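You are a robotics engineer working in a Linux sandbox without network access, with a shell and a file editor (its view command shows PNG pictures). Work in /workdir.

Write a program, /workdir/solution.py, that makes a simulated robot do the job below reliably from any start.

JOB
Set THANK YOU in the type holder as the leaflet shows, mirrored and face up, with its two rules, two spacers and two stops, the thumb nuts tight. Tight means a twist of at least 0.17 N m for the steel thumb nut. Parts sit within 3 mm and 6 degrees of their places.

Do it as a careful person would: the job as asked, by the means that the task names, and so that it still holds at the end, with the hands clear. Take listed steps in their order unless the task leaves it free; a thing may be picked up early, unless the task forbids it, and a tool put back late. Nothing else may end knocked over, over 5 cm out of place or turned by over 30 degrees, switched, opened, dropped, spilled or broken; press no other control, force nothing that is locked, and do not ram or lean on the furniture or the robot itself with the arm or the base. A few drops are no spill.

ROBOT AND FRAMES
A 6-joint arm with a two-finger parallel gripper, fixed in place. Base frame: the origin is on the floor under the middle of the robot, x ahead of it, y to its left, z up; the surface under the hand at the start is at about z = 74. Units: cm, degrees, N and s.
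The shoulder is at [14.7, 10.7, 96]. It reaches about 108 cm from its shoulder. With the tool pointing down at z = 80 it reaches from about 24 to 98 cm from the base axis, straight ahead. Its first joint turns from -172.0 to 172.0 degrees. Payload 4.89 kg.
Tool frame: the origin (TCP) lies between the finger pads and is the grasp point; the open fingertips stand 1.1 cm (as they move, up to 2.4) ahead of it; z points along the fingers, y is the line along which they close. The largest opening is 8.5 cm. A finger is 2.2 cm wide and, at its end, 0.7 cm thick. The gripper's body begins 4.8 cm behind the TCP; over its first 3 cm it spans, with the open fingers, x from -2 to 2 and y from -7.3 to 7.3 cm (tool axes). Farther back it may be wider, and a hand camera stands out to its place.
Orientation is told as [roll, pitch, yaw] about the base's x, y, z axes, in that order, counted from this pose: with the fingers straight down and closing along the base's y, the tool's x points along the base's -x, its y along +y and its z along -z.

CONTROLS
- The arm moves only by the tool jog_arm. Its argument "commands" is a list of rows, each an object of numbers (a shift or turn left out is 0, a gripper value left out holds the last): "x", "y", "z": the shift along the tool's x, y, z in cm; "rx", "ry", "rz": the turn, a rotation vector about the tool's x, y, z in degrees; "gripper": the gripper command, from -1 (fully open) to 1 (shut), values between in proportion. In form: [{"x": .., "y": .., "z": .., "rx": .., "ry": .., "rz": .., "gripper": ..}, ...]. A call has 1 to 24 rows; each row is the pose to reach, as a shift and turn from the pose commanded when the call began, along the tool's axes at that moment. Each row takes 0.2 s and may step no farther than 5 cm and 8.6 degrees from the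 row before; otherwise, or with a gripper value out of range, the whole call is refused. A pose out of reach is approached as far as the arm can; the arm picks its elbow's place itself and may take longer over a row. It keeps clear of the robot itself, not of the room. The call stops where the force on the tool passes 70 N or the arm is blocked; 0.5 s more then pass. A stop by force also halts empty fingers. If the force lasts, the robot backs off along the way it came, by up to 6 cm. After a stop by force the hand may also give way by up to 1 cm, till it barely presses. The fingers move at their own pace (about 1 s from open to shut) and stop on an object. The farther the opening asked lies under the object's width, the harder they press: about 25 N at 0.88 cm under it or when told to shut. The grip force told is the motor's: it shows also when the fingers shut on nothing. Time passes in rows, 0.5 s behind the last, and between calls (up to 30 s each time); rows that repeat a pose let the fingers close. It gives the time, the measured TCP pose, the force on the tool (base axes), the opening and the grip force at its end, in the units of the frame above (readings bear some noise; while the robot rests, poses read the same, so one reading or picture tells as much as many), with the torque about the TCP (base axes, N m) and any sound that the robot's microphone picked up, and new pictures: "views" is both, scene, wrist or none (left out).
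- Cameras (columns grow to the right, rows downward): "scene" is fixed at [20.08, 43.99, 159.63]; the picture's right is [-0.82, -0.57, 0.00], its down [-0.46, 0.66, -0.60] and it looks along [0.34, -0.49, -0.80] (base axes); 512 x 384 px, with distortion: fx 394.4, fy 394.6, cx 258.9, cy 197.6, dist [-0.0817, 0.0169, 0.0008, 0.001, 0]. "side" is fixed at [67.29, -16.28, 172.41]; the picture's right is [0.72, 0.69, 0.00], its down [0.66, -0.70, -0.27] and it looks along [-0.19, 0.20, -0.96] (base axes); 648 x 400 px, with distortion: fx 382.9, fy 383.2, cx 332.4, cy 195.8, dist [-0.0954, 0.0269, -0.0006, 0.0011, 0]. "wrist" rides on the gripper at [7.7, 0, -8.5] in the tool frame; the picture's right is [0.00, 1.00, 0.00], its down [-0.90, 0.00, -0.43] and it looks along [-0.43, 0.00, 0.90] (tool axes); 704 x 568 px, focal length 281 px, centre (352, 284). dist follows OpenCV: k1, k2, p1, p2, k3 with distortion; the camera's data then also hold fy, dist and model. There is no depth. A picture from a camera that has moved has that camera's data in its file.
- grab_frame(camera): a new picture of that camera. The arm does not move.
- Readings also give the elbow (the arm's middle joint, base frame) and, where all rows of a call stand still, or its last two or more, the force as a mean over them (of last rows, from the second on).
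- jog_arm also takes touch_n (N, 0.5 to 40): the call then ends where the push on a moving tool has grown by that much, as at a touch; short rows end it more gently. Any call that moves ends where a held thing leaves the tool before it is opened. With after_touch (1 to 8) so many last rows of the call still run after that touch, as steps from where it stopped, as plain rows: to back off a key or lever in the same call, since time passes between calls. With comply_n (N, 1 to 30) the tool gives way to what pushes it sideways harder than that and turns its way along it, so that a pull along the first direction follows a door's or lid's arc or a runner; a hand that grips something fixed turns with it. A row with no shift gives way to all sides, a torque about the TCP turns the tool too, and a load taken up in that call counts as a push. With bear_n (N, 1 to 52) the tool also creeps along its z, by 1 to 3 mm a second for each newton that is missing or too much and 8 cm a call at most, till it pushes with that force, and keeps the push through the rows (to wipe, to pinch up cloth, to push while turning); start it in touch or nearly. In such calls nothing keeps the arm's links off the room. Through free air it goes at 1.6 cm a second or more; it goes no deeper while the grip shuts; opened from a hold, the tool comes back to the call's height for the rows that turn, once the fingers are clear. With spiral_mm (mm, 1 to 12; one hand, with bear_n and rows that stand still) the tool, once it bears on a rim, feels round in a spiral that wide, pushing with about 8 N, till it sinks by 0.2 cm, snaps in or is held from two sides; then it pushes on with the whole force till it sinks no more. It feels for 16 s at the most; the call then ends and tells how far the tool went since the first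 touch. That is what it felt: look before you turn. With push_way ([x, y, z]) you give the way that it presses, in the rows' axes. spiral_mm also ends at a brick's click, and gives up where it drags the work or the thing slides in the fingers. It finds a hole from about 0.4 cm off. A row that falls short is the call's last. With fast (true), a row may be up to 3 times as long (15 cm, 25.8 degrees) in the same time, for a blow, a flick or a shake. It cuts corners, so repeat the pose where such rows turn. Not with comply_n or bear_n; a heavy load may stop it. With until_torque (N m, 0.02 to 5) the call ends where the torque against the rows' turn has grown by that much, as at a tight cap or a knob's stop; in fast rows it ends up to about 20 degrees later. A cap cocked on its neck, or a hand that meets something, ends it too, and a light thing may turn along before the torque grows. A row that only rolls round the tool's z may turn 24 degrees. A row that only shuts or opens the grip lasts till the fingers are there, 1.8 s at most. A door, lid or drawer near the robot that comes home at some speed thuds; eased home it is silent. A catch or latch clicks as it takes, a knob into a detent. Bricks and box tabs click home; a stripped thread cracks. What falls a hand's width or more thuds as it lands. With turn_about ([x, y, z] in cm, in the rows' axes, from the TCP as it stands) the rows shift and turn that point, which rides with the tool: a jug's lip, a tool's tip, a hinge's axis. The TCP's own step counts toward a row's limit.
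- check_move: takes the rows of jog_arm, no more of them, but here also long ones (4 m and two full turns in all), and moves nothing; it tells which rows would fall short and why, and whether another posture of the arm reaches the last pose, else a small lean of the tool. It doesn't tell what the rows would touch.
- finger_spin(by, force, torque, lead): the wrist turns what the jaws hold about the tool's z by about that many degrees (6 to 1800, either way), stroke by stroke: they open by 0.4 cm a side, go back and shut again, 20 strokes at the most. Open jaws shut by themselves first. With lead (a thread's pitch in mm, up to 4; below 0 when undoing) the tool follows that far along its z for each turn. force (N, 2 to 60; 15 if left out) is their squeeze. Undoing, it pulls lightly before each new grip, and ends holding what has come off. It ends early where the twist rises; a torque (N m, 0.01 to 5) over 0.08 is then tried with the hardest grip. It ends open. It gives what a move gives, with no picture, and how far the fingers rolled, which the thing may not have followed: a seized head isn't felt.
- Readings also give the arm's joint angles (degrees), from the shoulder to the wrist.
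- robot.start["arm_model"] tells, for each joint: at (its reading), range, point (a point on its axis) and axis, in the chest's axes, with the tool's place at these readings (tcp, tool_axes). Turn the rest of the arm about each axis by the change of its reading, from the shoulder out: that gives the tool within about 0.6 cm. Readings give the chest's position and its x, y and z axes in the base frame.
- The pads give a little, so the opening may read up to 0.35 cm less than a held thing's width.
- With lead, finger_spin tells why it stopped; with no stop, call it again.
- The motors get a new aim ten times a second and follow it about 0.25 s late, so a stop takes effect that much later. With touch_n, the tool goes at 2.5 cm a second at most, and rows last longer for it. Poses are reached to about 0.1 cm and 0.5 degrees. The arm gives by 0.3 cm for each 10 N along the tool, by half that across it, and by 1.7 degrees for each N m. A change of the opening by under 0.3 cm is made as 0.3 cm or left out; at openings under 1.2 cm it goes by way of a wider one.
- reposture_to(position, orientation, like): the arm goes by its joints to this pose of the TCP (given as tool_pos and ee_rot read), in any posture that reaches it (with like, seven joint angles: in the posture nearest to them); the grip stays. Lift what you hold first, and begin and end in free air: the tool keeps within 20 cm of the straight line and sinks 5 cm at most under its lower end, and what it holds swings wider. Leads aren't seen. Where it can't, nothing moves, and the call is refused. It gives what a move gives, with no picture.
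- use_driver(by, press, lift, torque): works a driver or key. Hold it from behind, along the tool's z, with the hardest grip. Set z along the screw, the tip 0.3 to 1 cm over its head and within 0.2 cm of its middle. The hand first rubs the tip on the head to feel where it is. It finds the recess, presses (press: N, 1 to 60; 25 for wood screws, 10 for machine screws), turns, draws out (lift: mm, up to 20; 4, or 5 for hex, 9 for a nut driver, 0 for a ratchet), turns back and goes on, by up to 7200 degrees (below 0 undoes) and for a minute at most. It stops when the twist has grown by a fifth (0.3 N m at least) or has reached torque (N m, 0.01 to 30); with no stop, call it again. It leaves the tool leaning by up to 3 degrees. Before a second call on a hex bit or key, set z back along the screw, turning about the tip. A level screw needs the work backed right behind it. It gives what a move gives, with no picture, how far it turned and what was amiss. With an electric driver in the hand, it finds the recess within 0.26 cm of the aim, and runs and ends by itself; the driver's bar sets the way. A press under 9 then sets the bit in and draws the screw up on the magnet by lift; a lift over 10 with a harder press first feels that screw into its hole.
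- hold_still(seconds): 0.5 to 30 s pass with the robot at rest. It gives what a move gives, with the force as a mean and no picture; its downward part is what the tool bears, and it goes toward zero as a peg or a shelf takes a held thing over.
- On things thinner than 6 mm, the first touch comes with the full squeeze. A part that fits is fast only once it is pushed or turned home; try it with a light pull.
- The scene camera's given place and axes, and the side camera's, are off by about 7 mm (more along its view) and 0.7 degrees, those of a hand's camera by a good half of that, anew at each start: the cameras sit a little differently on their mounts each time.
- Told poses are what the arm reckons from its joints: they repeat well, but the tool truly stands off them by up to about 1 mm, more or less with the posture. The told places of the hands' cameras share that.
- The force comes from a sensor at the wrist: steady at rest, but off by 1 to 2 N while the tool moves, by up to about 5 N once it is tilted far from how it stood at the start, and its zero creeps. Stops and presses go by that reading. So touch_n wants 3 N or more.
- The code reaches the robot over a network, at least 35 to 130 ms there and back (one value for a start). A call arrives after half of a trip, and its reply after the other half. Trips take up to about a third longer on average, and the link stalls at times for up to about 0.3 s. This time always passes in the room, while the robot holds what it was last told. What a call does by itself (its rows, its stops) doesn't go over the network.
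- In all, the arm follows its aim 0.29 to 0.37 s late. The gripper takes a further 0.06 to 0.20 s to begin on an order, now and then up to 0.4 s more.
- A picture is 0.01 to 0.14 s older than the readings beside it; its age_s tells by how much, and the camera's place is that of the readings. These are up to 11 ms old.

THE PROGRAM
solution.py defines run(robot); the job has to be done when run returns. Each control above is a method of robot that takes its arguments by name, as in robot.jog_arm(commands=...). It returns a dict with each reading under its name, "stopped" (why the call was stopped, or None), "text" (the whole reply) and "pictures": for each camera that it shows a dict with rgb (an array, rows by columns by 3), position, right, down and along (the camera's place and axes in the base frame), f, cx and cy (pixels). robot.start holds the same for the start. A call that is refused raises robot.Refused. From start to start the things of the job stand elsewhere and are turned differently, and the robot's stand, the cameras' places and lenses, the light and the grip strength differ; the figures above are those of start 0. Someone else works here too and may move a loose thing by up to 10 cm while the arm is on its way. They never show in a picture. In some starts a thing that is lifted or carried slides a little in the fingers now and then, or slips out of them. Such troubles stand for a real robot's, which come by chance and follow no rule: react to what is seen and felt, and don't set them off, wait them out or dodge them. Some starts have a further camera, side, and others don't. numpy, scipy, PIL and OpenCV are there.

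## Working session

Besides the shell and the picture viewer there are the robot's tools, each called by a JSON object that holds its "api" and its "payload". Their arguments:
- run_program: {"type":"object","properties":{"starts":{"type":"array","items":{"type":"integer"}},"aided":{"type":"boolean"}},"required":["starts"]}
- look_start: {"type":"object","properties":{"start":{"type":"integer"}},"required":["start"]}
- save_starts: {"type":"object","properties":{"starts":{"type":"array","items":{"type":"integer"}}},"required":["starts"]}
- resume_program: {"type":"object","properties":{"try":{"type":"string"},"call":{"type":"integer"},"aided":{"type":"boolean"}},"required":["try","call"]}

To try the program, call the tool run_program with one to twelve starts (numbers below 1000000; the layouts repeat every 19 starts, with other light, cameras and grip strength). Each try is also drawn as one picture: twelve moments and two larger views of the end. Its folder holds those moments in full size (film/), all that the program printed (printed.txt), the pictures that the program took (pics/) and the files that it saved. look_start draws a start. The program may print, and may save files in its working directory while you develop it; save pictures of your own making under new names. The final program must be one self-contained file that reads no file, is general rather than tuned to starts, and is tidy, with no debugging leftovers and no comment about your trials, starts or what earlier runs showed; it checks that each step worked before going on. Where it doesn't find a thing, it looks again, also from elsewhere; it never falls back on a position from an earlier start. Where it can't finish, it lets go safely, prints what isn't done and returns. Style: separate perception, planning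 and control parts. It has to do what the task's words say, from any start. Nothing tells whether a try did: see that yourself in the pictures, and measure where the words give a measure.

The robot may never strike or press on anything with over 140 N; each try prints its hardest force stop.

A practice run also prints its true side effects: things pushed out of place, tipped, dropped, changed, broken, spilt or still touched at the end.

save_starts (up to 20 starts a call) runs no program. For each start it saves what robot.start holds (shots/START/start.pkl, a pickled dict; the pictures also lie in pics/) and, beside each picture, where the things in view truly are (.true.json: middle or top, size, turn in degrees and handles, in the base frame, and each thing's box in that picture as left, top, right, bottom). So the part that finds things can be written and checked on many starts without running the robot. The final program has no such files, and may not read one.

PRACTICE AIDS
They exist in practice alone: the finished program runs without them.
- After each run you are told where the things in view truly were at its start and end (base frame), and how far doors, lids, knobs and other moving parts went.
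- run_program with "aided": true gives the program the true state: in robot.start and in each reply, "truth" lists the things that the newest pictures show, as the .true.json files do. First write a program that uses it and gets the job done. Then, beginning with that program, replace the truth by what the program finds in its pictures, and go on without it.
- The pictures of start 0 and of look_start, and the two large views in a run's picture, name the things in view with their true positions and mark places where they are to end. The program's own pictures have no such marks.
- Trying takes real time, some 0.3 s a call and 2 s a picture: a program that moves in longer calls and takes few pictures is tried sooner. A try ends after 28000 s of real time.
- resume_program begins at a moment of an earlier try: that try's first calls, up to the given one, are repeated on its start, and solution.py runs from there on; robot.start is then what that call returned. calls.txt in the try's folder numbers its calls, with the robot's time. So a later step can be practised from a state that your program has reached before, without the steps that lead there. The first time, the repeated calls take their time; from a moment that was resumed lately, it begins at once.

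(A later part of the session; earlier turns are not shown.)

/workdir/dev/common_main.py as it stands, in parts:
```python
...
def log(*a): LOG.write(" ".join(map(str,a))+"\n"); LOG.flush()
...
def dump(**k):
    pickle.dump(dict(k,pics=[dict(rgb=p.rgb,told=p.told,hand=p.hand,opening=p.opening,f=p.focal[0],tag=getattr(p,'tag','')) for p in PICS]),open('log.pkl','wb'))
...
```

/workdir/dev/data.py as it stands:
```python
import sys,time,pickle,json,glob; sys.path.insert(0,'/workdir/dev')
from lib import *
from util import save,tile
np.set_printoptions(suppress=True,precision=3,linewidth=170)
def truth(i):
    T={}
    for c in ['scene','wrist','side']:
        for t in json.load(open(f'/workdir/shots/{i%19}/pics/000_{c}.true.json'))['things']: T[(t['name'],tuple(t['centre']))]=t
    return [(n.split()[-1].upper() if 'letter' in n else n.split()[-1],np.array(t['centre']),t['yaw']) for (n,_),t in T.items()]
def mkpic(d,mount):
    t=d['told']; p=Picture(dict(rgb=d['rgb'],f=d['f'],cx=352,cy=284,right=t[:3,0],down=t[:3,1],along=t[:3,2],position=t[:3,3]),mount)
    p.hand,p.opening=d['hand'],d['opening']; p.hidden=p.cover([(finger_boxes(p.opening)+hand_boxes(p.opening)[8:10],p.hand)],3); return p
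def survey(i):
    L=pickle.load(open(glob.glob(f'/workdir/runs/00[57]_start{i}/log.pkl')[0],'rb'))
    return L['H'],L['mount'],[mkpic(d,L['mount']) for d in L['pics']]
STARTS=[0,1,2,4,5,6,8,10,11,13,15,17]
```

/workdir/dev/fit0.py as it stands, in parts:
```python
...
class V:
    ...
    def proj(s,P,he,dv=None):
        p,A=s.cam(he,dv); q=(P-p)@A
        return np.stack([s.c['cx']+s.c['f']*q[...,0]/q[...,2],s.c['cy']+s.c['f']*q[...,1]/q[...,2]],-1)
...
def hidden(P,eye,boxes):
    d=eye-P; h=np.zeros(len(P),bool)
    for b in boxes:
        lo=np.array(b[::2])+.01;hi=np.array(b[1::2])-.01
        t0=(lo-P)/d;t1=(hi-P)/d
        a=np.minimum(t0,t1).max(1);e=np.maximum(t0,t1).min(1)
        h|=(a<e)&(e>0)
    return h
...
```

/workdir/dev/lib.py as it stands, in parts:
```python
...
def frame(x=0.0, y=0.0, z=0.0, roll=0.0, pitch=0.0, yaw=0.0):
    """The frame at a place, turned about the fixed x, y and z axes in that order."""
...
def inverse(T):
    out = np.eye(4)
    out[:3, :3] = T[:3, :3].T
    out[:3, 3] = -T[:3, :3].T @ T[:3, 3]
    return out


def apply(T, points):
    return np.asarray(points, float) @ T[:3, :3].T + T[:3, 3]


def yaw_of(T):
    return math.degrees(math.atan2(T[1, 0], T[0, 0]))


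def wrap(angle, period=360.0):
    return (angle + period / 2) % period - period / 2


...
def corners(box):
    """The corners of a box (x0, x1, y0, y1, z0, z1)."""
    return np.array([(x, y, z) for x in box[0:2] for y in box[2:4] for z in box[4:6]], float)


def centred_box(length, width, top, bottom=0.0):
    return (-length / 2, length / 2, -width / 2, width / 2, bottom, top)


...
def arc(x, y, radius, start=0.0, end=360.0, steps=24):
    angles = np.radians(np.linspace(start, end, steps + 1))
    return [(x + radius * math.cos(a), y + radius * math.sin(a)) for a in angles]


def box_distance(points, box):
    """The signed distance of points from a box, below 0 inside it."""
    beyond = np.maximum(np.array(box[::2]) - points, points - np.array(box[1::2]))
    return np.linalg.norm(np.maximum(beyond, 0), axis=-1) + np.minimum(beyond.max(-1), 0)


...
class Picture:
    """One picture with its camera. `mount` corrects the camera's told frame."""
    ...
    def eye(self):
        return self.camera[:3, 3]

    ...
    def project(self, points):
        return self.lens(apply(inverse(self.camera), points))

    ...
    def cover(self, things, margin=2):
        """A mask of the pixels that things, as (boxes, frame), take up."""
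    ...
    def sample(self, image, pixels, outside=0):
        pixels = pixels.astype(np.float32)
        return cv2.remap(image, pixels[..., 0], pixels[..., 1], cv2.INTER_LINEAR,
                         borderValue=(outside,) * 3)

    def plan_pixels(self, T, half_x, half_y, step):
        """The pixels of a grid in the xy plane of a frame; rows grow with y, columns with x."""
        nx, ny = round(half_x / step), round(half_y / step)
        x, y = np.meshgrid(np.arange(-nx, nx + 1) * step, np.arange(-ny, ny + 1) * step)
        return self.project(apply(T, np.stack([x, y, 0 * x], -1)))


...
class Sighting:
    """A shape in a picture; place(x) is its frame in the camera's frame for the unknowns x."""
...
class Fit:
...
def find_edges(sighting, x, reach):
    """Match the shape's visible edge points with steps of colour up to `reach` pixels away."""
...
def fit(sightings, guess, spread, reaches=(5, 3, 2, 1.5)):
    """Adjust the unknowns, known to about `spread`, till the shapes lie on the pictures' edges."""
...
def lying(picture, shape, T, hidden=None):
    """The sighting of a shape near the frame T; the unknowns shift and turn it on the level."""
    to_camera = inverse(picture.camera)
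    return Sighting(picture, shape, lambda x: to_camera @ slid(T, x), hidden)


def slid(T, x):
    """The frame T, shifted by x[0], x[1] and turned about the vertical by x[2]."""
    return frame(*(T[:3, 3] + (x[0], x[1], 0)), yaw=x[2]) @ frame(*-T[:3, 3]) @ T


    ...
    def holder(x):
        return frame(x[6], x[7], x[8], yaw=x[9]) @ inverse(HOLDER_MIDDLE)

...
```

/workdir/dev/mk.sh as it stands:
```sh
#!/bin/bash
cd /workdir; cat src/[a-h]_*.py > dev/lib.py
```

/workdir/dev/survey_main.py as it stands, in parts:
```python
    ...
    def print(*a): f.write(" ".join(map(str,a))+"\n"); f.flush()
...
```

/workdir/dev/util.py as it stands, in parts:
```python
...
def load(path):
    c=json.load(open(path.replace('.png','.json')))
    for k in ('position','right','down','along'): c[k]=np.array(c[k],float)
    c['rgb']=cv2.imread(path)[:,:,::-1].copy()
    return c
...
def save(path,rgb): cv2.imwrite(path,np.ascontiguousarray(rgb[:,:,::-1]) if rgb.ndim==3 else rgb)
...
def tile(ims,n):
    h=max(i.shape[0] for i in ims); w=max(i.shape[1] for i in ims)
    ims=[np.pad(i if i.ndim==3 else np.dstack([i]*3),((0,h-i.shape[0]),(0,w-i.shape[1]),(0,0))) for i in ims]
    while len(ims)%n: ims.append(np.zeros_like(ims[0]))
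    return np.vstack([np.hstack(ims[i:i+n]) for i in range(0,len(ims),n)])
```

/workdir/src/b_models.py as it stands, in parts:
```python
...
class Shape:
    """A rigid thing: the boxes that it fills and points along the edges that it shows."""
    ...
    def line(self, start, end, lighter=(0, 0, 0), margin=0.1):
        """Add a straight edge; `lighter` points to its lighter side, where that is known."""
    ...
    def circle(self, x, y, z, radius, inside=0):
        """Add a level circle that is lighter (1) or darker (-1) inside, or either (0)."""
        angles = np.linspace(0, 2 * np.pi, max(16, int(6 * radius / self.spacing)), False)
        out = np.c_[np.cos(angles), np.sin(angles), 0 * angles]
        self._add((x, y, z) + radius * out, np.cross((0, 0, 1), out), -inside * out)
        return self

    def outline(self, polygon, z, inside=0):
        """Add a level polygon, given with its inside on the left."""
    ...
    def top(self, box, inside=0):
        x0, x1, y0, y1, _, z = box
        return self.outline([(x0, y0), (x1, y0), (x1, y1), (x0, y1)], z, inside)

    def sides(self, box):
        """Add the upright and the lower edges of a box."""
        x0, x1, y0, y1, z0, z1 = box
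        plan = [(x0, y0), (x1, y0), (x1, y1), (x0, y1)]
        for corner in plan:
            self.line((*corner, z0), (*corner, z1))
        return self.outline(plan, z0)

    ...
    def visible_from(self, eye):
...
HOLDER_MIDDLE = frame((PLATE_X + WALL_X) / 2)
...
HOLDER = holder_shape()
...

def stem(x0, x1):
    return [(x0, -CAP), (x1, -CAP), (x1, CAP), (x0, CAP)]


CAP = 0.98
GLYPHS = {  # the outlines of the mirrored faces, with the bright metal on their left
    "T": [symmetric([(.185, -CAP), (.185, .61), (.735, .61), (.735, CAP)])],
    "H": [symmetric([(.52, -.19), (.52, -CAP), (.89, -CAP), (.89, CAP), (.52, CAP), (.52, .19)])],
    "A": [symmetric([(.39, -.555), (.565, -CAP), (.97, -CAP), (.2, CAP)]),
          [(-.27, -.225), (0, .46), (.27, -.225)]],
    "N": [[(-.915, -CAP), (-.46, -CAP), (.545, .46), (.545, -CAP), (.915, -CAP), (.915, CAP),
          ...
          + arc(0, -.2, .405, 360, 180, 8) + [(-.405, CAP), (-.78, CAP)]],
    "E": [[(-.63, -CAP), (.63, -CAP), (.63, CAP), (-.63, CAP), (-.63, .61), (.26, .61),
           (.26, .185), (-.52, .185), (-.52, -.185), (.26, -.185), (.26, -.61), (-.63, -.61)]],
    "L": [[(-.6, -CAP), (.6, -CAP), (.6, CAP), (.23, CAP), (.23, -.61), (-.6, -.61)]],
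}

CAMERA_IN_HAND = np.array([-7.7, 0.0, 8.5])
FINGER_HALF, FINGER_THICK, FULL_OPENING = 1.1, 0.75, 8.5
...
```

View /workdir/pics/t.png

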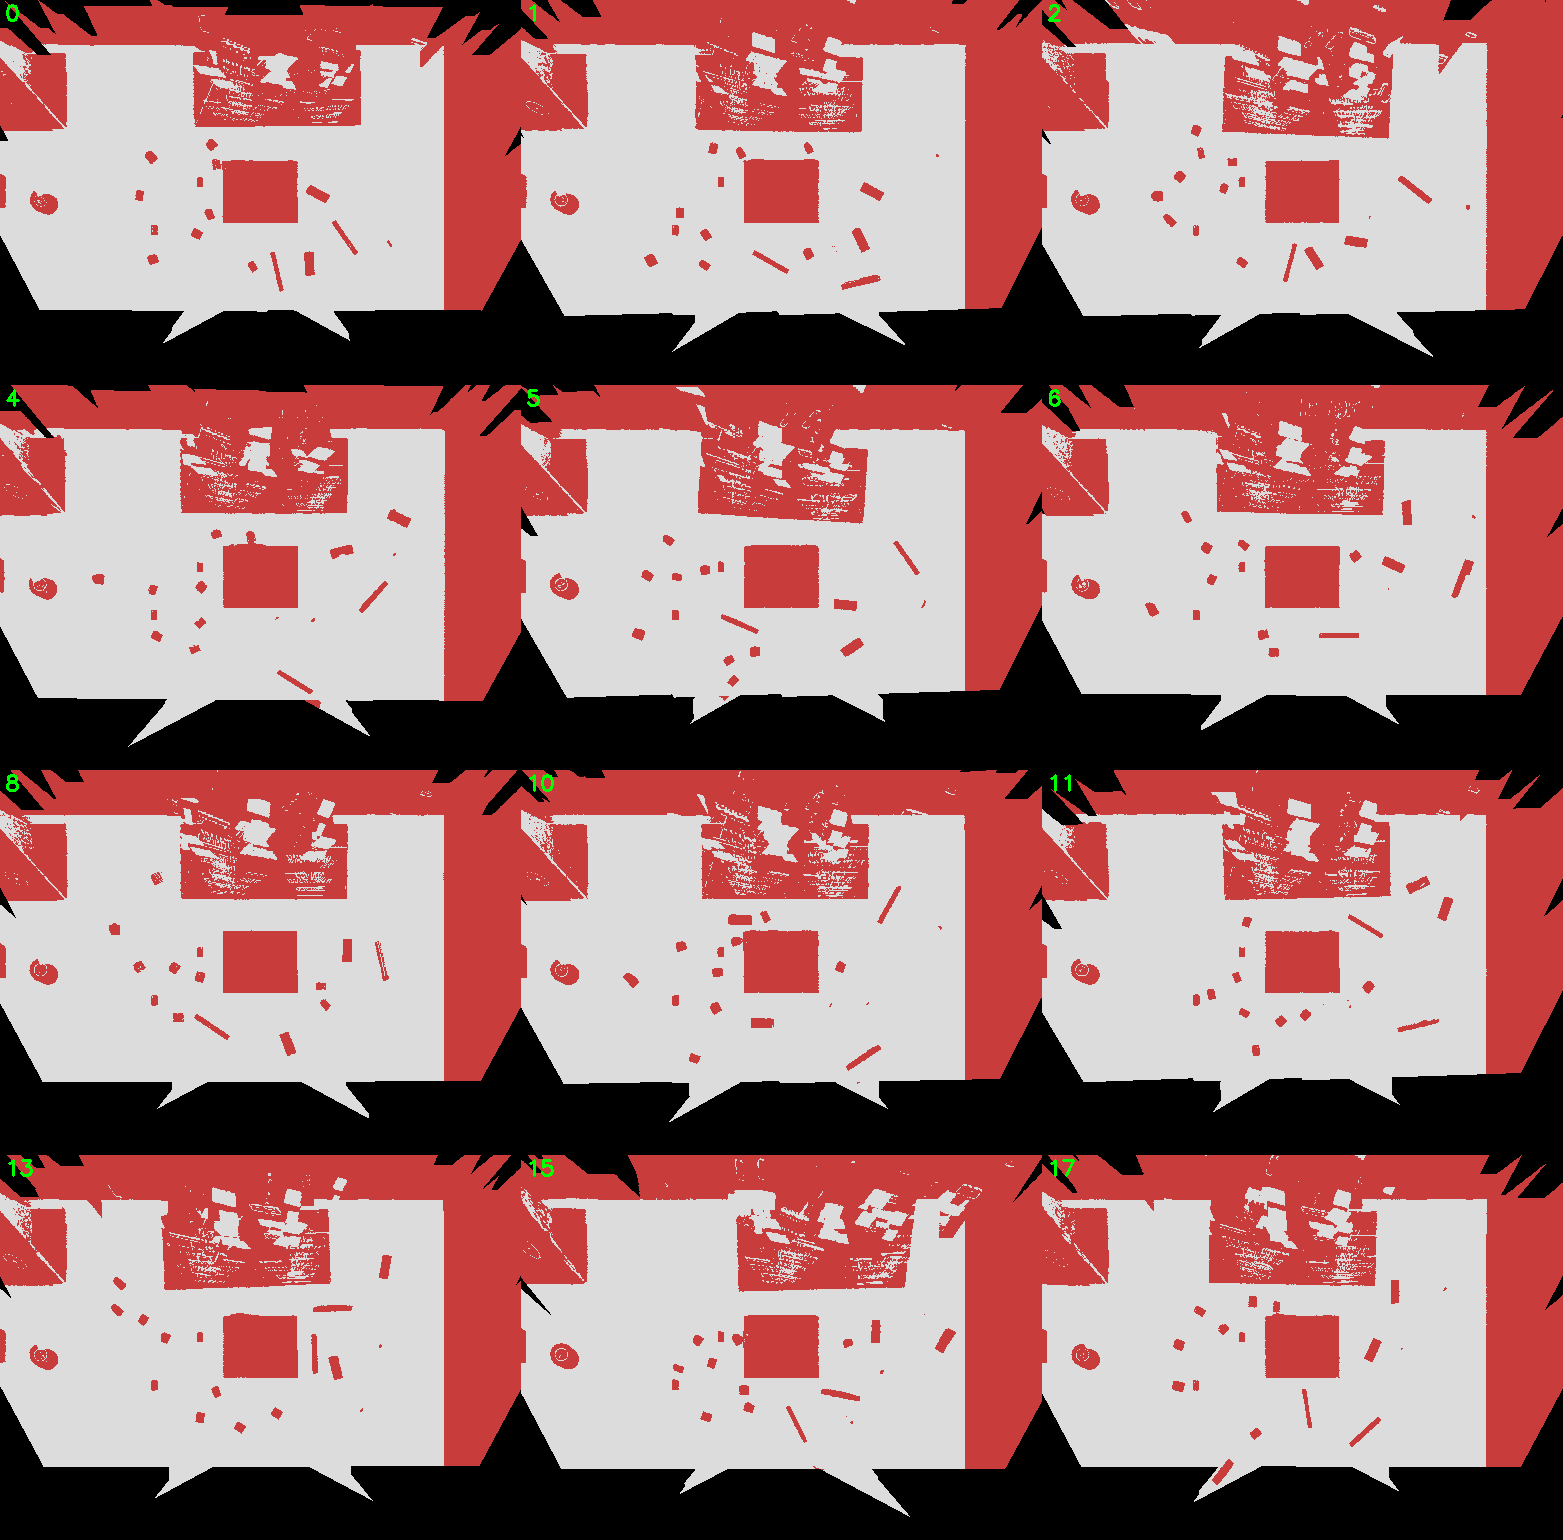

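```bash
cd /workdir; python - <<'E'
s=open('src/b_models.py').read()
a=s.index("CAMERA_IN_HAND = ")
new='''@dataclass(eq=False)
class Kind:
    """A sort of part. It looks the same after a turn by `period`."""
    name: str
    shape: Shape
    period: float

    def __post_init__(self):
        extent = np.concatenate([corners(box) for box in self.shape.boxes])
        self.length, self.width, self.height = np.ptp(extent, axis=0)
        self.box = centred_box(self.length, self.width, self.height)


BODY, SHOULDER, TYPE_HIGH = 2.54, 2.2, 2.33
STOP_HOLE, STOP_STEP, STOP_FLAT = -1.85, 1.55, 0.8
NUT_RADIUS, BORE = 1.14, 0.31
STRIPE = [(-4.95, -0.17), (4.95, -0.17), (4.95, 0.17), (-4.95, 0.17)]


def type_kind(name, length, width, face, period):
    """A brass block with a dark shoulder and a bright, raised face."""
    body = centred_box(length, width, SHOULDER)
    shape = Shape([body]).top(body, inside=-1).sides(body)
    for polygon in face:
        shape.outline(polygon, TYPE_HIGH, inside=1)
    return Kind(name, shape, period)


def spacer_kind():
    body = centred_box(1.96, BODY, 1.95)
    return Kind("spacer", Shape([body]).top(body, inside=1).sides(body), 180)


def stop_kind():
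    flat, raised = centred_box(5.9, 2.5, STOP_FLAT), (STOP_STEP, 2.95, -1.25, 1.25, 0, 1.95)
    shape = Shape([flat, raised]).top((flat[0], STOP_STEP, *flat[2:])).top(raised).sides(flat)
    for x, y, z in corners(raised)[1::2]:
        shape.line((x, y, STOP_FLAT), (x, y, z))
    return Kind("stop", shape.circle(STOP_HOLE, 0, STOP_FLAT, 0.345), 360)


def nut_kind():
    kind = Kind("nut", Shape([centred_box(2 * NUT_RADIUS, 2 * NUT_RADIUS, 1.3)]), 1)
    kind.shape.circle(0, 0, 1.3, NUT_RADIUS).circle(0, 0, 1.3, BORE, inside=-1)
    return kind


LETTERS = {name: type_kind(name, length, BODY, GLYPHS[name], 180 if name in "HNO" else 360)
           for name, length in zip("THANKYOUEL", (1.76, 2.04, 2.2, 2.1, 1.9, 1.97, 2.28, 1.83, 1.5, 1.44))}
RULE = type_kind("rule", 10.0, 1.27, [STRIPE], 180)
SPACER, STOP, NUT = spacer_kind(), stop_kind(), nut_kind()


@dataclass(eq=False)
class Part:
    kind: Kind
    frame: np.ndarray
    quality: float = 1.0


'''
open('src/b_models.py','w').write(s[:a]+new+s[a:])
E
cat > src/d_finding.py <<'E'
# ======================================================================================
# Perception: finding the parts and the leaflets
# ======================================================================================

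def disc(radius):
    return cv2.getStructuringElement(cv2.MORPH_ELLIPSE, (2 * round(radius) + 1,) * 2)


class Pattern:
    """The tops of some kinds as two-tone pictures, each (kind, outline, bright polygons)."""

    FINE = 0.02

    def __init__(self, tops, level, spacing, turn_step):
        self.kinds = [top[0] for top in tops]
        self.level = level
        self.turns = np.arange(0, max(kind.period for kind in self.kinds), turn_step)
        half = np.abs(np.concatenate([top[1] for top in tops])).max(0)
        axes = [np.arange(-(h // s), h // s + 1) * s for h, s in zip(half, spacing)]
        self.points = np.stack(np.meshgrid(*axes), -1).reshape(-1, 2)
        self.masks = np.float32([self._paint([outline]) > 0.6 for _, outline, _ in tops]).T
        tones = np.float32([self._paint(bright) for _, _, bright in tops]).T
        tones = (tones - (tones * self.masks).sum(0) / self.masks.sum(0)) * self.masks
        self.tones = tones / np.linalg.norm(tones, axis=0)

    def _paint(self, polygons):
        canvas = np.zeros((601, 601), np.float32)
        cv2.fillPoly(canvas, [np.int32(np.round(np.array(p) / self.FINE)) + 300 for p in polygons], 1)
        columns, rows = np.int32(np.round(self.points / self.FINE)).T + 300
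        return cv2.GaussianBlur(canvas, (0, 0), 0.08 / self.FINE)[rows, columns]

    def match(self, plan, seeds, step, noise):
        """The best correlation at each seed of a plan, with its kind's number and its turn."""
        best = np.zeros((len(seeds), 3))
        count = self.masks.sum(0)
        for turn in self.turns:
            x, y = np.float32(frame(yaw=turn)[:2, :2] @ self.points.T / step)
            patches = cv2.remap(plan, seeds[:, :1] + x, seeds[:, 1:] + y, cv2.INTER_LINEAR)
            spread = (patches * patches) @ self.masks - (patches @ self.masks) ** 2 / count
            scores = patches @ self.tones / np.sqrt(np.maximum(spread, 0) + count * noise ** 2)
            better = scores.max(1) > best[:, 0]
            best[better] = np.c_[scores.max(1), scores.argmax(1), np.full(len(seeds), turn)][better]
        return best


def rectangle(kind, margin=0.0):
    x, y = kind.length / 2 + margin, kind.width / 2 + margin
    return [(-x, -y), (x, -y), (x, y), (-x, y)]


LETTER_TOPS = Pattern([(k, rectangle(k), GLYPHS[k.name]) for k in LETTERS.values()],
                      TYPE_HIGH, (0.14, 0.14), 10)
RULE_TOP = Pattern([(RULE, rectangle(RULE, -0.05), [STRIPE])], TYPE_HIGH, (0.6, 0.12), 2.5)
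STOP_TOP = Pattern([(STOP, rectangle(STOP, 1.0), [rectangle(STOP, 1.2), rectangle(STOP, 0.15)])],
                   STOP_FLAT, (0.45, 0.35), 8)
SPACER_TOP = Pattern([(SPACER, rectangle(SPACER, 0.5), [rectangle(SPACER)])], SPACER.height, (0.2, 0.2), 10)
NUT_TOP = Pattern([(NUT, arc(0, 0, 1.6), [arc(0, 0, NUT_RADIUS)])], NUT.height, (0.2, 0.2), 10)


class Table:
    """The table top: its level, its colour in the wrist camera and what stands on it for good."""

    def __init__(self, holder, picture):
        self.holder = holder
        self.middle = holder @ HOLDER_MIDDLE
        self.z = holder[2, 3]
        pixels = picture.plan_pixels(self.middle, 22, 14, 0.5)
        known = picture.sample(np.float32(picture.hidden == 0), pixels) > 0.99
        self.colour = np.median(picture.sample(picture.smooth, pixels)[known], axis=0)

    def tones(self, picture):
        """How much lighter and how much bluer than the table the pixels are, as logarithms."""
        ratio = np.log((picture.smooth + 6) / (self.colour + 6))
        return ratio.mean(2), ratio[..., 2] - ratio[..., 0]


def find_parts(picture, table, centre, half, hidden):
    """The upright parts in a square of the table."""
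    step = 0.12
    light, blue = table.tones(picture)
    found = []
    for pattern, image, colour, radius, noise in (
            (RULE_TOP, light, "brass", 0.45, 0.08), (LETTER_TOPS, light, "brass", 0.7, 0.08),
            (STOP_TOP, light, "dark", 0.9, 0.08), (SPACER_TOP, blue, "steel", 0.6, 0.03),
            (NUT_TOP, blue, "steel", 0.6, 0.03)):
        origin = frame(*centre, table.z + pattern.level)
        pixels = picture.plan_pixels(origin, half, half, step)
        mask = {"brass": (blue < -0.2) | (light < -0.6), "dark": (light < -0.4) & (blue > 0),
                "steel": (light > -0.4) & (blue > 0.12)}[colour] & (hidden == 0)
        mask = np.uint8(picture.sample(np.float32(mask), pixels) > 0.5)
        mask = cv2.erode(cv2.morphologyEx(mask, cv2.MORPH_CLOSE, disc(0.45 / step)), disc(radius / step))
        seeds = np.float32(np.argwhere(mask)[:30000, ::-1])
        if not len(seeds):
            continue
        scores, numbers, turns = pattern.match(picture.sample(image, pixels), seeds, step, noise).T
        places = centre + (seeds - round(half / step)) * step
        while scores.max() > 0.5:
            i = scores.argmax()
            kind = pattern.kinds[int(numbers[i])]
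            for flip in (0, 180) if kind is STOP else (0,):
                T = frame(*places[i], table.z, yaw=turns[i] + flip)
                result = fit([lying(picture, kind.shape, T, hidden)], (0, 0, 0), (0.5, 0.5, 8), (4, 3, 2, 1.5))
                part = Part(kind, slid(T, result.x), scores[i] * result.support)
                part.score, part.support, part.count = scores[i], result.support, result.count
                found.append(part)
            local = apply(inverse(part.frame), np.c_[places, np.full(len(places), table.z)])
            scores[box_distance(local, kind.box) < 0.5] = 0
            scores[i] = 0
    return found
E
bash dev/mk.sh; cat > dev/t_det.py <<'E'
from data import *
import lib
def leaf(H):
    return [([(-30,32,13,60,0,0.1),(-30,32,30,60,0,30),(-100,-47,13,60,0,0.1),(-100,-47,30,60,0,30),(45.5,200,-60,60,0,0.1),(-100,100,36,200,0,40)],H@HOLDER_MIDDLE)]
rows=[]
for i in STARTS:
    H,m,P=survey(i); H[2,3]=74; tb=Table(H,P[0]); TR=truth(i); t0=time.time()
    for j,p in enumerate(P):
        if 1<=j<=4: continue
        hid=p.hidden|p.cover([(HOLDER.boxes,H)]+leaf(H),1)
        for f in find_parts(p,tb,p.eye[:2],28,hid):
            d=[np.linalg.norm(c[:2]-f.frame[:2,3]) for n,c,y in TR]; k=int(np.argmin(d)); n,c,y=TR[k]
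            ok=d[k]<0.6 and n==f.kind.name and (n=='nut' or abs(wrap(yaw_of(f.frame)-y,f.kind.period))<8)
            loc=apply(inverse(tb.middle),f.frame[:3,3])
            if f.kind.name in 'EL' and d[k]>2 and min(np.linalg.norm(loc[:2]-q) for q in ((-15,2.5),(-26.5,-9.5)))<1: ok=True; n=f.kind.name; d[k]=0; y=yaw_of(f.frame)
            rows.append((i,j,f.kind.name,ok,n if d[k]<2.5 else '-',k,d[k],wrap(yaw_of(f.frame)-y,f.kind.period),f.score,f.support,f.count,np.linalg.norm(p.eye[:2]-f.frame[:2,3]),f.frame))
    print(i,round(time.time()-t0,1),'missing',[TR[k][0] for k in range(len(TR)) if not any(r[0]==i and r[5]==k and r[3] and r[2]==TR[k][0] for r in rows)])
pickle.dump(rows,open('/workdir/dev/rows.pkl','wb'))
for n in list(LETTERS)+['rule','stop','spacer','nut']:
    g=np.array([r[6:11] for r in rows if r[2]==n and r[3]]); b=np.array([r[6:11] for r in rows if r[2]==n and not r[3]]).reshape(-1,5)
    print(n,len(g),'d',np.percentile(g[:,0],[50,95]),'yaw',np.percentile(abs(g[:,1]),[50,95]),'score',np.percentile(g[:,2],[5,50]),'sup',np.percentile(g[:,3],[5,50]),'| bad',len(b),np.sort(b[:,2]*b[:,3])[-4:])
E
python dev/t_det.py
```

```text
0 3.1 missing []
1 2.9 missing ['spacer']
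2 2.9 missing ['N', 'O']
4 3.3 missing []
5 2.9 missing ['nut']
6 2.4 missing ['U', 'stop']
8 2.9 missing ['K', 'spacer']
10 3.0 missing ['rule']
11 2.7 missing ['stop']
13 3.3 missing ['stop']
15 3.1 missing []
17 3.2 missing ['U', 'stop']
T 21 d [0.082 0.153] yaw [0.409 0.83 ] score [0.538 0.703] sup [0.851 1.   ] | bad 13 [0.308 0.356 0.359 0.404]
H 30 d [0.059 0.18 ] yaw [0.418 1.03 ] score [0.577 0.746] sup [0.842 0.963] | bad 0 []
A 22 d [0.078 0.139] yaw [0.34  0.864] score [0.676 0.838] sup [0.877 0.962] | bad 0 []
N 22 d [0.07  0.111] yaw [0.418 0.916] score [0.665 0.802] sup [0.932 1.   ] | bad 0 []
K 29 d [0.085 0.182] yaw [0.267 0.967] score [0.583 0.795] sup [0.867 0.988] | bad 1 [0.174]
Y 22 d [0.074 0.171] yaw [0.257 1.205] score [0.571 0.796] sup [0.872 0.963] | bad 21 [0.268 0.273 0.291 0.302]
O 24 d [0.081 0.19 ] yaw [0.532 1.417] score [0.629 0.772] sup [0.911 0.969] | bad 3 [0.384 0.486 0.497]
U 19 d [0.053 0.12 ] yaw [0.639 1.009] score [0.641 0.813] sup [0.852 0.973] | bad 0 []
E 25 d [0. 0.] yaw [0. 0.] score [0.57  0.759] sup [0.923 1.   ] | bad 0 []
L 36 d [0. 0.] yaw [0. 0.] score [0.567 0.788] sup [0.299 0.825] | bad 235 [0.604 0.646 0.649 0.703]
rule 42 d [0.066 0.481] yaw [0.288 0.542] score [0.537 0.855] sup [0.645 0.875] | bad 8 [0.364 0.405 0.423 0.613]
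stop 49 d [0.145 0.501] yaw [0.299 5.21 ] score [0.739 0.84 ] sup [0.413 0.884] | bad 85 [0.553 0.605 0.636 0.647]
spacer 59 d [0.075 0.193] yaw [0.323 0.957] score [0.845 0.942] sup [0.765 0.889] | bad 81 [0.406 0.427 0.455 0.472]
nut 60 d [0.064 0.15 ] yaw [0. 0.] score [0.625 0.912] sup [0.766 0.932] | bad 75 [0.275 0.291 0.295 0.306]
```

```bash
cd /workdir; cat > dev/v4.py <<'E'
from data import *
def overlay(p,kind,T,z=5,r=32,gamma=0.7):
    c=np.round(p.project(apply(T,[0,0,kind.height/2]))).astype(int); x0,y0=max(0,c[0]-r),max(0,c[1]-r)
    im=np.uint8(255*(cv2.resize(p.rgb[y0:y0+2*r,x0:x0+2*r],None,fx=z,fy=z,interpolation=cv2.INTER_CUBIC)/255.)**gamma)
    v=kind.shape.visible_from(apply(inverse(T),p.eye))
    for q in (p.project(apply(T,kind.shape.points[v]))-(x0,y0)+0.5)*z-0.5: cv2.circle(im,tuple(np.round(q).astype(int)),1,(255,0,0),-1)
    return im
def closeups():
    H,m,P=survey(0); H[2,3]=74
    L=pickle.load(open('/workdir/runs/004_start0/log.pkl','rb')); out=[]
    for r in L[:31]:
        d=r['pictures']['wrist'] if 'pictures' in r else r
        p=Picture(d,m); p.hidden[330:]=1; out.append(p)
    return H,Table(H,P[0]),out
if __name__=='__main__':
    L=pickle.load(open('/workdir/runs/004_start0/log.pkl','rb')); print(type(L),type(L[11]),L[11].keys() if hasattr(L[11],'keys') else [type(x) for x in L[11]])
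    H,tb,P=closeups(); best={}
    for p in P:
        hid=p.hidden|p.cover([(HOLDER.boxes,H)],1)
        for f in find_parts(p,tb,p.eye[:2],10,hid):
            q=f.quality/np.linalg.norm(p.eye-f.frame[:3,3])
            if f.frame[0,3]<76 and f.quality>0.5 and q>best.get(f.kind.name,(0,))[0]: best[f.kind.name]=(q,p,f)
    ims=[]
    for n,(q,p,f) in best.items():
        print(n,round(f.score,2),round(f.support,2),np.round(p.eye-f.frame[:3,3],1))
        r={'rule':110,'stop':64}.get(n,40); ims.append(overlay(p,f.kind,f.frame,320/2/r,r))
    save('/workdir/pics/t.png',tile(ims,5))
E
python dev/v4.py
```

```text
<class 'list'> <class 'dict'> dict_keys(['pic', 'pos', 'rot', 'cmd', 'cmdR', 'q', 'opening'])Traceback (most recent call last):
  File "/workdir/dev/v4.py", line 17, in <module>
    H,tb,P=closeups(); best={}
           ~~~~~~~~^^
  File "/workdir/dev/v4.py", line 13, in closeups
    p=Picture(d,m); p.hidden[330:]=1; out.append(p)
  File "/workdir/dev/lib.py", line 319, in __init__
    self.rgb = np.ascontiguousarray(data["rgb"][:, :, :3])
                                    ~~~~^^^^^^^
KeyError: 'rgb'
```

```bash
cd /workdir; sed -i "s/d=r\['pictures'\]\['wrist'\] if 'pictures' in r else r/d=r['pic']/; /print(type(L)/d" dev/v4.py; python dev/v4.py
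```

```text
stop 0.91 0.99 [-2.1 -0.9 15.6]
nut 0.88 0.87 [-3.3  2.9 15.6]
rule 0.93 0.58 [-2.3  2.2 15.6]
spacer 0.96 0.96 [-4.   0.6 15.7]
U 0.84 0.95 [-0.6 -2.7 15.6]
A 0.88 0.77 [ 3.3  2.6 15.4]
E 0.79 0.87 [-4.6  1.1 15.4]
Y 0.83 0.88 [-0.7  3.1 15.4]
N 0.83 0.87 [ 3.6 -2.  15.5]
T 0.83 0.87 [-1.3 -1.8 15.4]
O 0.83 0.75 [ 2.6 -2.3 15.4]
K 0.84 0.83 [-0.4  2.2 15.5]
H 0.83 0.91 [-5.8 -0.8 15.5]
L 0.84 0.75 [ 3.5 -3.7 15.5]
```

View /workdir/pics/t.png

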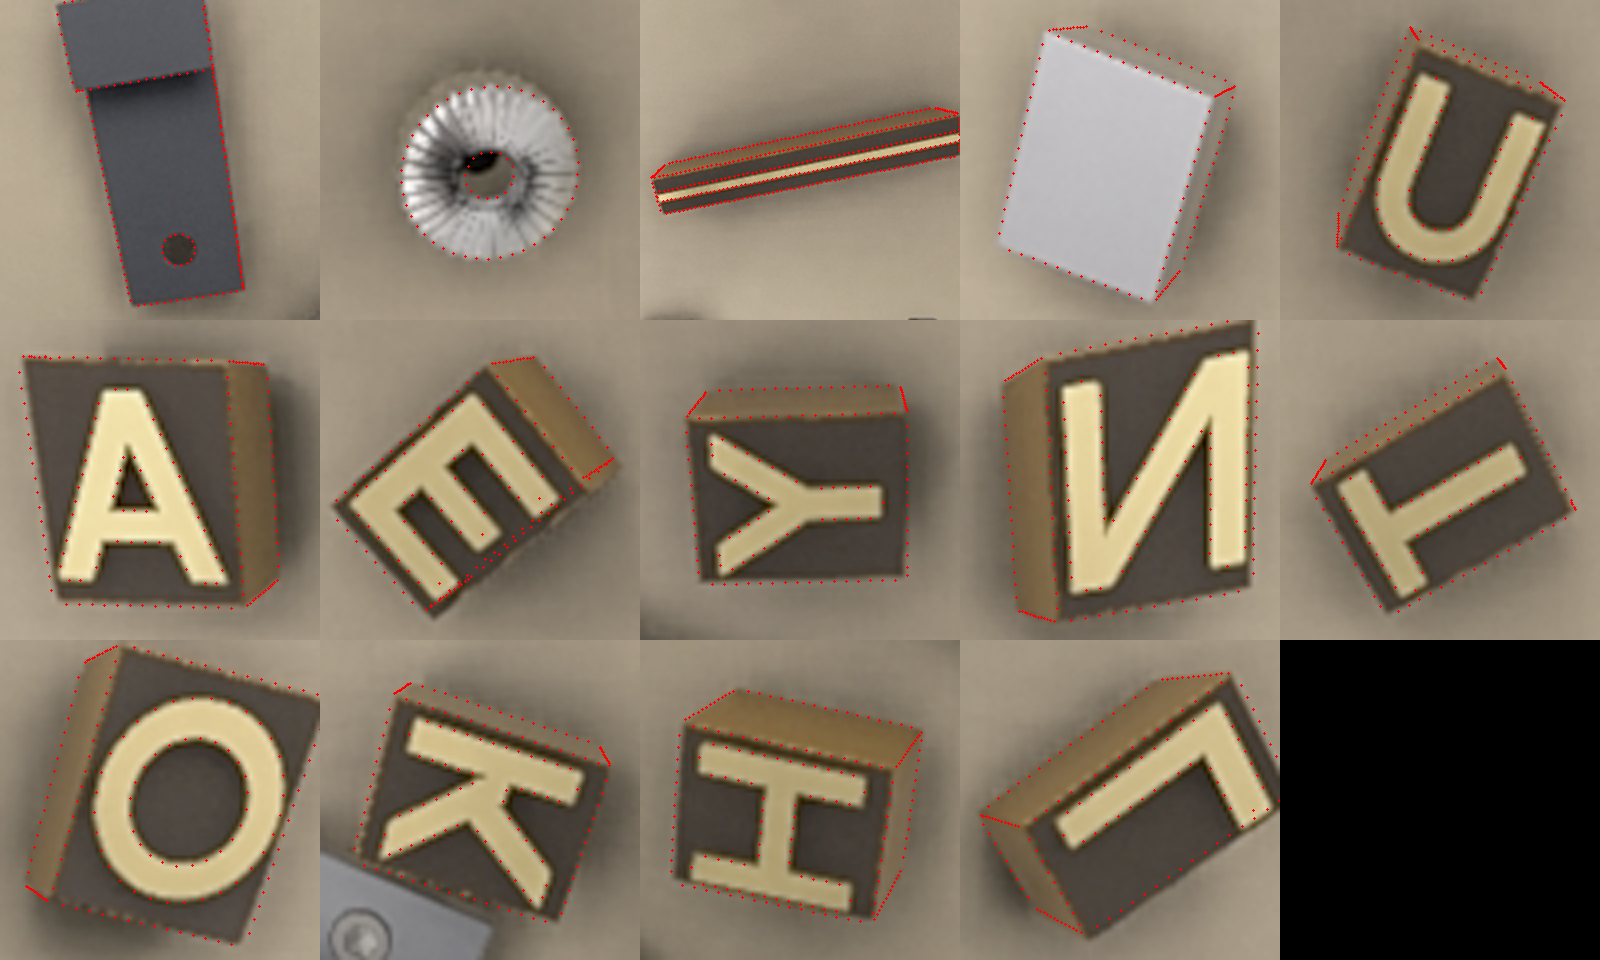

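```bash
cd /workdir; cat > dev/t_pdims.py <<'E'
from v4 import *
import lib
from scipy.optimize import least_squares
H,tb,P=closeups(); H0,m,P0=survey(0); PP=P+P0
parts={}
for p in P:
    hid=p.hidden|p.cover([(HOLDER.boxes,H)],1)
    for f in find_parts(p,tb,p.eye[:2],10,hid):
        if f.frame[0,3]<76 and f.quality>parts.get(f.kind.name,Part(0,0,0.45)).quality: parts[f.kind.name]=f
def letter(n):
    def b(v):
        lib.SHOULDER,lib.TYPE_HIGH=v[2],v[3]
        g=[[(x*v[4],y*v[5]) for x,y in poly] for poly in (GLYPHS[n] if n!='rule' else [STRIPE])]
        return lib.type_kind(n,v[0],v[1],g,360).shape
    return b
def spacer(v):
    body=centred_box(*v); return Shape([body]).top(body,inside=1).sides(body)
def stop(v):
    flat,raised=centred_box(v[0],v[1],v[2]),(v[3],v[0]/2,-v[1]/2,v[1]/2,0,v[4])
    return Shape([flat,raised]).top((flat[0],v[3],*flat[2:])).top(raised).sides(flat).circle(v[5],0,v[2],v[6])
def nut(v): return Shape([centred_box(2*v[0],2*v[0],v[1])]).circle(0,0,v[1],v[0]).circle(0,0,v[1],v[2],inside=-1)
for n,f in parts.items():
    b,v={'spacer':(spacer,[1.96,2.54,1.95]),'stop':(stop,[5.9,2.5,.8,1.55,1.95,-1.85,.345]),'nut':(nut,[1.14,1.3,.31])}.get(n,(letter(n),[f.kind.length+(0.2 if n in 'EL' else 0),f.kind.width,2.2,2.33,1,1]))
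    v=np.array(v)+1e-4; S=b(v); base=S.points.copy(); D=np.array([(b(v+d).points-base)/1e-6 for d in np.eye(len(v))*1e-6])
    U=[p for p in PP if np.linalg.norm(p.eye-f.frame[:3,3])<27]
    x=np.zeros(3+len(v))
    for reach in (3,2,1.5):
        S.points=base+np.tensordot(x[3:],D,1); S.boxes=b(v+x[3:]).boxes
        M=[find_edges(lying(p,S,f.frame),x,reach) for p in U]
        def res(x):
            pts=apply(slid(f.frame,x),base+np.tensordot(x[3:],D,1))
            return np.concatenate([((p.project(pts[ix])-at)*ac).sum(1)*w for p,(ix,at,ac,w) in zip(U,M)]+[x[3:]*2])
        x=least_squares(res,x,loss='cauchy',f_scale=0.4).x
    print(n,len(U),v+x[3:])
E
python dev/t_pdims.py; python -c "
import json
for t in json.load(open('shots/0/pics/000_scene.true.json'))['things']: print(t['name'][-8:],t['size'],t['foot_top_z'],end='; ')"
```

```text
stop 19 [ 5.84   2.498  0.898  1.547  1.951 -1.846  0.322]
nut 4 [1.149 1.316 0.346]
rule 9 [9.978 1.238 2.14  2.343 0.235 0.712]
spacer 6 [1.928 2.501 2.096]
U 13 [1.772 2.495 2.16  2.342 0.977 1.   ]
A 6 [2.157 2.506 2.16  2.33  0.984 0.981]
E 10 [1.639 2.468 2.198 2.381 1.142 0.989]
Y 23 [1.912 2.486 2.171 2.354 1.006 0.995]
N 18 [2.091 2.475 2.171 2.342 0.997 0.985]
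L 20 [1.543 2.494 2.155 2.34  1.068 0.998]
T 10 [1.699 2.491 2.174 2.339 0.973 0.975]
O 8 [2.24  2.5   2.144 2.338 0.995 0.969]
K 19 [1.855 2.477 2.156 2.34  1.005 0.991]
H 15 [1.991 2.516 2.162 2.353 0.986 0.979]
letter t [1.8, 2.5, 2.3] [74.0, 76.3]; letter h [2.0, 2.5, 2.3] [74.0, 76.3]; letter a [2.2, 2.5, 2.3] [74.0, 76.3]; letter n [2.1, 2.5, 2.3] [74.0, 76.3]; letter k [1.9, 2.5, 2.3] [74.0, 76.3]; k spacer [2.0, 2.5, 2.0] [74.0, 75.9]; letter y [2.0, 2.5, 2.3] [74.0, 76.3]; letter o [2.3, 2.5, 2.3] [74.0, 76.3]; letter u [1.8, 2.5, 2.3] [74.0, 76.3]; k spacer [2.0, 2.5, 2.0] [74.0, 75.9]; ass rule [10.0, 1.3, 2.3] [74.0, 76.3]; ine stop [5.9, 2.5, 2.0] [74.0, 75.9]; ass rule [10.0, 1.3, 2.3] [74.0, 76.3]; ine stop [5.9, 2.5, 2.0] [74.0, 75.9]; humb nut [2.3, 2.3, 1.3] [74.0, 75.3]; humb nut [2.3, 2.3, 1.3] [74.0, 75.3]; 
```

```bash
cd /workdir; python - <<'E'
s=open('src/b_models.py').read()
s=s.replace("CAP = 0.98","CAP = 0.965")
s=s.replace('''    "E": [[(-.63, -CAP), (.63, -CAP), (.63, CAP), (-.63, CAP), (-.63, .61), (.26, .61),
           (.26, .185), (-.52, .185), (-.52, -.185), (.26, -.185), (.26, -.61), (-.63, -.61)]],
    "L": [[(-.6, -CAP), (.6, -CAP), (.6, CAP), (.23, CAP), (.23, -.61), (-.6, -.61)]],''','''    "E": [[(-.72, -CAP), (.72, -CAP), (.72, CAP), (-.72, CAP), (-.72, .61), (.35, .61),
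           (.35, .185), (-.55, .185), (-.55, -.185), (.35, -.185), (.35, -.61), (-.72, -.61)]],
    "L": [[(-.67, -CAP), (.67, -CAP), (.67, CAP), (.3, CAP), (.3, -.61), (-.67, -.61)]],''')
s=s.replace('''def stem(x0, x1):
    return [(x0, -CAP), (x1, -CAP), (x1, CAP), (x0, CAP)]


''','')
s=s.replace("BODY, SHOULDER, TYPE_HIGH = 2.54, 2.2, 2.33","BODY, SHOULDER, TYPE_HIGH, BEVEL = 2.54, 2.16, 2.34, 0.02")
s=s.replace("-1.85, 1.55, 0.8","-1.85, 1.55, 0.9").replace("NUT_RADIUS, BORE = 1.14, 0.31","NUT_RADIUS, BORE = 1.14, 0.33")
s=s.replace("STRIPE = [(-4.95, -0.17), (4.95, -0.17), (4.95, 0.17), (-4.95, 0.17)]","STRIPE = [(-4.9, -0.12), (4.9, -0.12), (4.9, 0.12), (-4.9, 0.12)]")
s=s.replace('''    body = centred_box(length, width, SHOULDER)
    shape = Shape([body]).top(body, inside=-1).sides(body)
''','''    body = centred_box(length - 2 * BEVEL, width - 2 * BEVEL, SHOULDER)
    shape = Shape([body], spacing=0.15 if length < 5 else 0.3).top(body, inside=-1).sides(body)
''')
s=s.replace("    return Kind(name, shape, period)","    return Kind(name, length, width, TYPE_HIGH, shape, period)")
s=s.replace('''    body = centred_box(1.96, BODY, 1.95)
    return Kind("spacer", Shape([body]).top(body, inside=1).sides(body), 180)''','''    body = centred_box(1.98, BODY, 1.95)
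    return Kind("spacer", 1.98, BODY, 1.95, Shape([body]).top(body, inside=1).sides(body), 180)''')
s=s.replace("centred_box(5.9, 2.5, STOP_FLAT), (STOP_STEP, 2.95, -1.25, 1.25, 0, 1.95)","centred_box(5.85, 2.5, STOP_FLAT), (STOP_STEP, 2.925, -1.25, 1.25, 0, 1.95)")
s=s.replace('''Kind("stop", shape.circle(STOP_HOLE, 0, STOP_FLAT, 0.345), 360)''','''Kind("stop", 5.9, BODY, 1.95, shape.circle(STOP_HOLE, 0, STOP_FLAT, BORE), 360)''')
s=s.replace('''    kind = Kind("nut", Shape([centred_box(2 * NUT_RADIUS, 2 * NUT_RADIUS, 1.3)]), 1)
    kind.shape.circle(0, 0, 1.3, NUT_RADIUS).circle(0, 0, 1.3, BORE, inside=-1)
    return kind''','''    size, height = 2 * NUT_RADIUS, 1.3
    shape = Shape([centred_box(size, size, height)], spacing=0.1)
    shape.circle(0, 0, height, NUT_RADIUS).circle(0, 0, height, BORE, inside=-1)
    return Kind("nut", size, size, height, shape, 1)''')
s=s.replace("(1.76, 2.04, 2.2, 2.1, 1.9, 1.97, 2.28, 1.83, 1.5, 1.44)","(1.75, 2.04, 2.2, 2.12, 1.9, 1.96, 2.28, 1.81, 1.69, 1.6)")
s=s.replace('''    name: str
    shape: Shape
    period: float

    def __post_init__(self):
        extent = np.concatenate([corners(box) for box in self.shape.boxes])
        self.length, self.width, self.height = np.ptp(extent, axis=0)
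        self.box = centred_box(self.length, self.width, self.height)
''','''    name: str
    length: float
    width: float
    height: float
    shape: Shape
    period: float

    @property
    def box(self):
        return centred_box(self.length, self.width, self.height)
''')
open('src/b_models.py','w').write(s)
E
bash dev/mk.sh; cat > dev/t_leaf.py <<'E'
from data import *
from scipy.optimize import least_squares
def leaflets(tb,P):
    step=0.25; bare=0; seen=0
    for p in P:
        light,blue=tb.tones(p); px=p.plan_pixels(tb.middle@frame(0,19),64,9,step)
        m=cv2.erode(np.uint8((np.abs(blue)<0.13)&(light>-0.7)&(p.hidden==0)),disc(2))
        bare=bare+p.sample(np.float32(m),px); seen=seen+p.sample(np.float32(p.hidden==0),px)
    solid=cv2.morphologyEx(np.uint8((seen>0.5)&(bare<0.5)),cv2.MORPH_CLOSE,disc(2))
    solid=cv2.morphologyEx(solid,cv2.MORPH_OPEN,np.ones((17,17),np.uint8))
    lab,n=ndimage.label(solid); out=[]
    for k in range(1,n+1):
        m=lab==k; cols=np.flatnonzero(m.any(0)); front=m.argmax(0)[cols]
        if front.min()==0 or len(cols)*step<8: continue
        x=cols*step-64; y=front*step+10
        a,b=np.polyfit(x[8:-8],y[8:-8],1); out.append((x[0],x[-1],a*x.mean()+b,np.degrees(np.arctan(a)),np.abs(a*x+b-y)[8:-8].max()))
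    return out
for i in STARTS:
    H,m,P=survey(i); H[2,3]=74; tb=Table(H,P[0]); L=leaflets(tb,P); print(i,np.round(L,1).tolist(),end=' ')
    x0,x1,y,yaw,_=L[-1]; F=tb.middle@frame((x0+x1)/2,y,yaw=yaw)
    # lean: edge fit of foot and side edges
    x=np.array([0,0,0,55.,21.3])
    for reach in (12,8,5,3,2):
        def shp(w): return Shape([],0.5).line((-w,0,0),(w,0,0)).line((-w,0,0),(-w,25,0)).line((w,0,0),(w,25,0))
        S=shp(x[4]); pl=lambda x: F@frame(x[0],x[1],0,roll=x[3],yaw=x[2])
        M=[find_edges(Sighting(p,S,lambda x,p=p:inverse(p.camera)@pl(x)),x,reach) for p in P]
        base=S.points/[x[4],1,1]
        x=least_squares(lambda x:np.concatenate([((p.project(apply(pl(x),base[ix]*[x[4],1,1]))-at)*ac).sum(1)*w for p,(ix,at,ac,w) in zip(P,M)]),x,loss='cauchy',f_scale=reach/4).x
    print(np.round(x,1))
    if i==0:
        from util import load,proj
        c=load('/workdir/shots/0/pics/000_scene.png'); im=cv2.resize(c['rgb'],None,fx=2,fy=2)
        for l in (0,25,30,35):
            for s in (-1,1): cv2.circle(im,tuple(np.int32(2*proj(c,apply(pl(x),[s*x[4],l,0])))),3,(255,0,0),-1)
        save('/workdir/pics/t.png',im[:500,:700])
E
python dev/t_leaf.py
```

```text
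0 [[-64.0, -48.2, 15.3, 0.9, 0.1], [-17.0, 25.2, 16.3, 0.8, 0.2]] [ 0.3  0.1 -0.1 59.7 20.8]
1 [[-21.8, 20.5, 15.1, -0.8, 0.2], [-64.0, -48.2, 15.6, 1.6, 0.1]] [-560116.1   23874.5      -2.4      50.8  560649.6]
2 [[-20.0, 22.5, 14.2, -2.3, 0.2], [-64.0, -48.2, 15.6, 1.5, 0.1]] [-3.3  0.  -2.9 30.7 20.7]
4 [[-64.0, -48.5, 15.6, 1.4, 0.1], [-20.2, 22.0, 15.8, -0.1, 0.2]] [ 0.   0.   0.1 59.8 20.8]
5 [[-21.0, 21.5, 14.5, -3.5, 0.2], [-64.0, -48.2, 15.6, 1.4, 0.1]] [ 39.6 -38.  -64.5  45.3  39.6]
6 [[-64.0, -48.2, 15.3, 1.9, 0.3], [-21.5, 20.5, 15.8, -1.2, 0.2]] [-0.2 -0.  -0.1 60.2 20.8]
8 [[-64.0, -48.2, 15.3, 0.7, 0.2], [-20.2, 21.8, 15.6, -0.0, 0.1]] [ 0.2  0.1  0.  59.9 20.8]
10 [[-64.0, -48.2, 15.3, 1.3, 0.3], [-20.0, 22.0, 15.8, 0.0, 0.0]] [-0.1 -0.  -0.2 59.6 20.8]
11 [[-64.0, -48.2, 15.5, 0.0, 0.0], [-19.8, 22.0, 15.8, 1.2, 0.2]] [ 0.1  0.   0.2 60.1 20.8]
13 [[-24.5, 17.5, 14.9, 2.1, 0.1], [-64.0, -48.2, 15.5, 0.5, 0.2]] [-53691.3   1385.1     -1.5     54.9  53730.8]
15 [[-11.2, 32.5, 14.3, 1.6, 0.2], [-64.0, -48.2, 15.5, 0.8, 0.2]] [-331995.3    8692.2      -1.5      58.6  332131.4]
17 [[-23.5, 18.5, 15.6, -1.1, 0.1], [-64.0, -48.2, 15.5, 0.8, 0.2]] [-1245466.4    32856.2       -1.5       70.6  1245928.8]
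```

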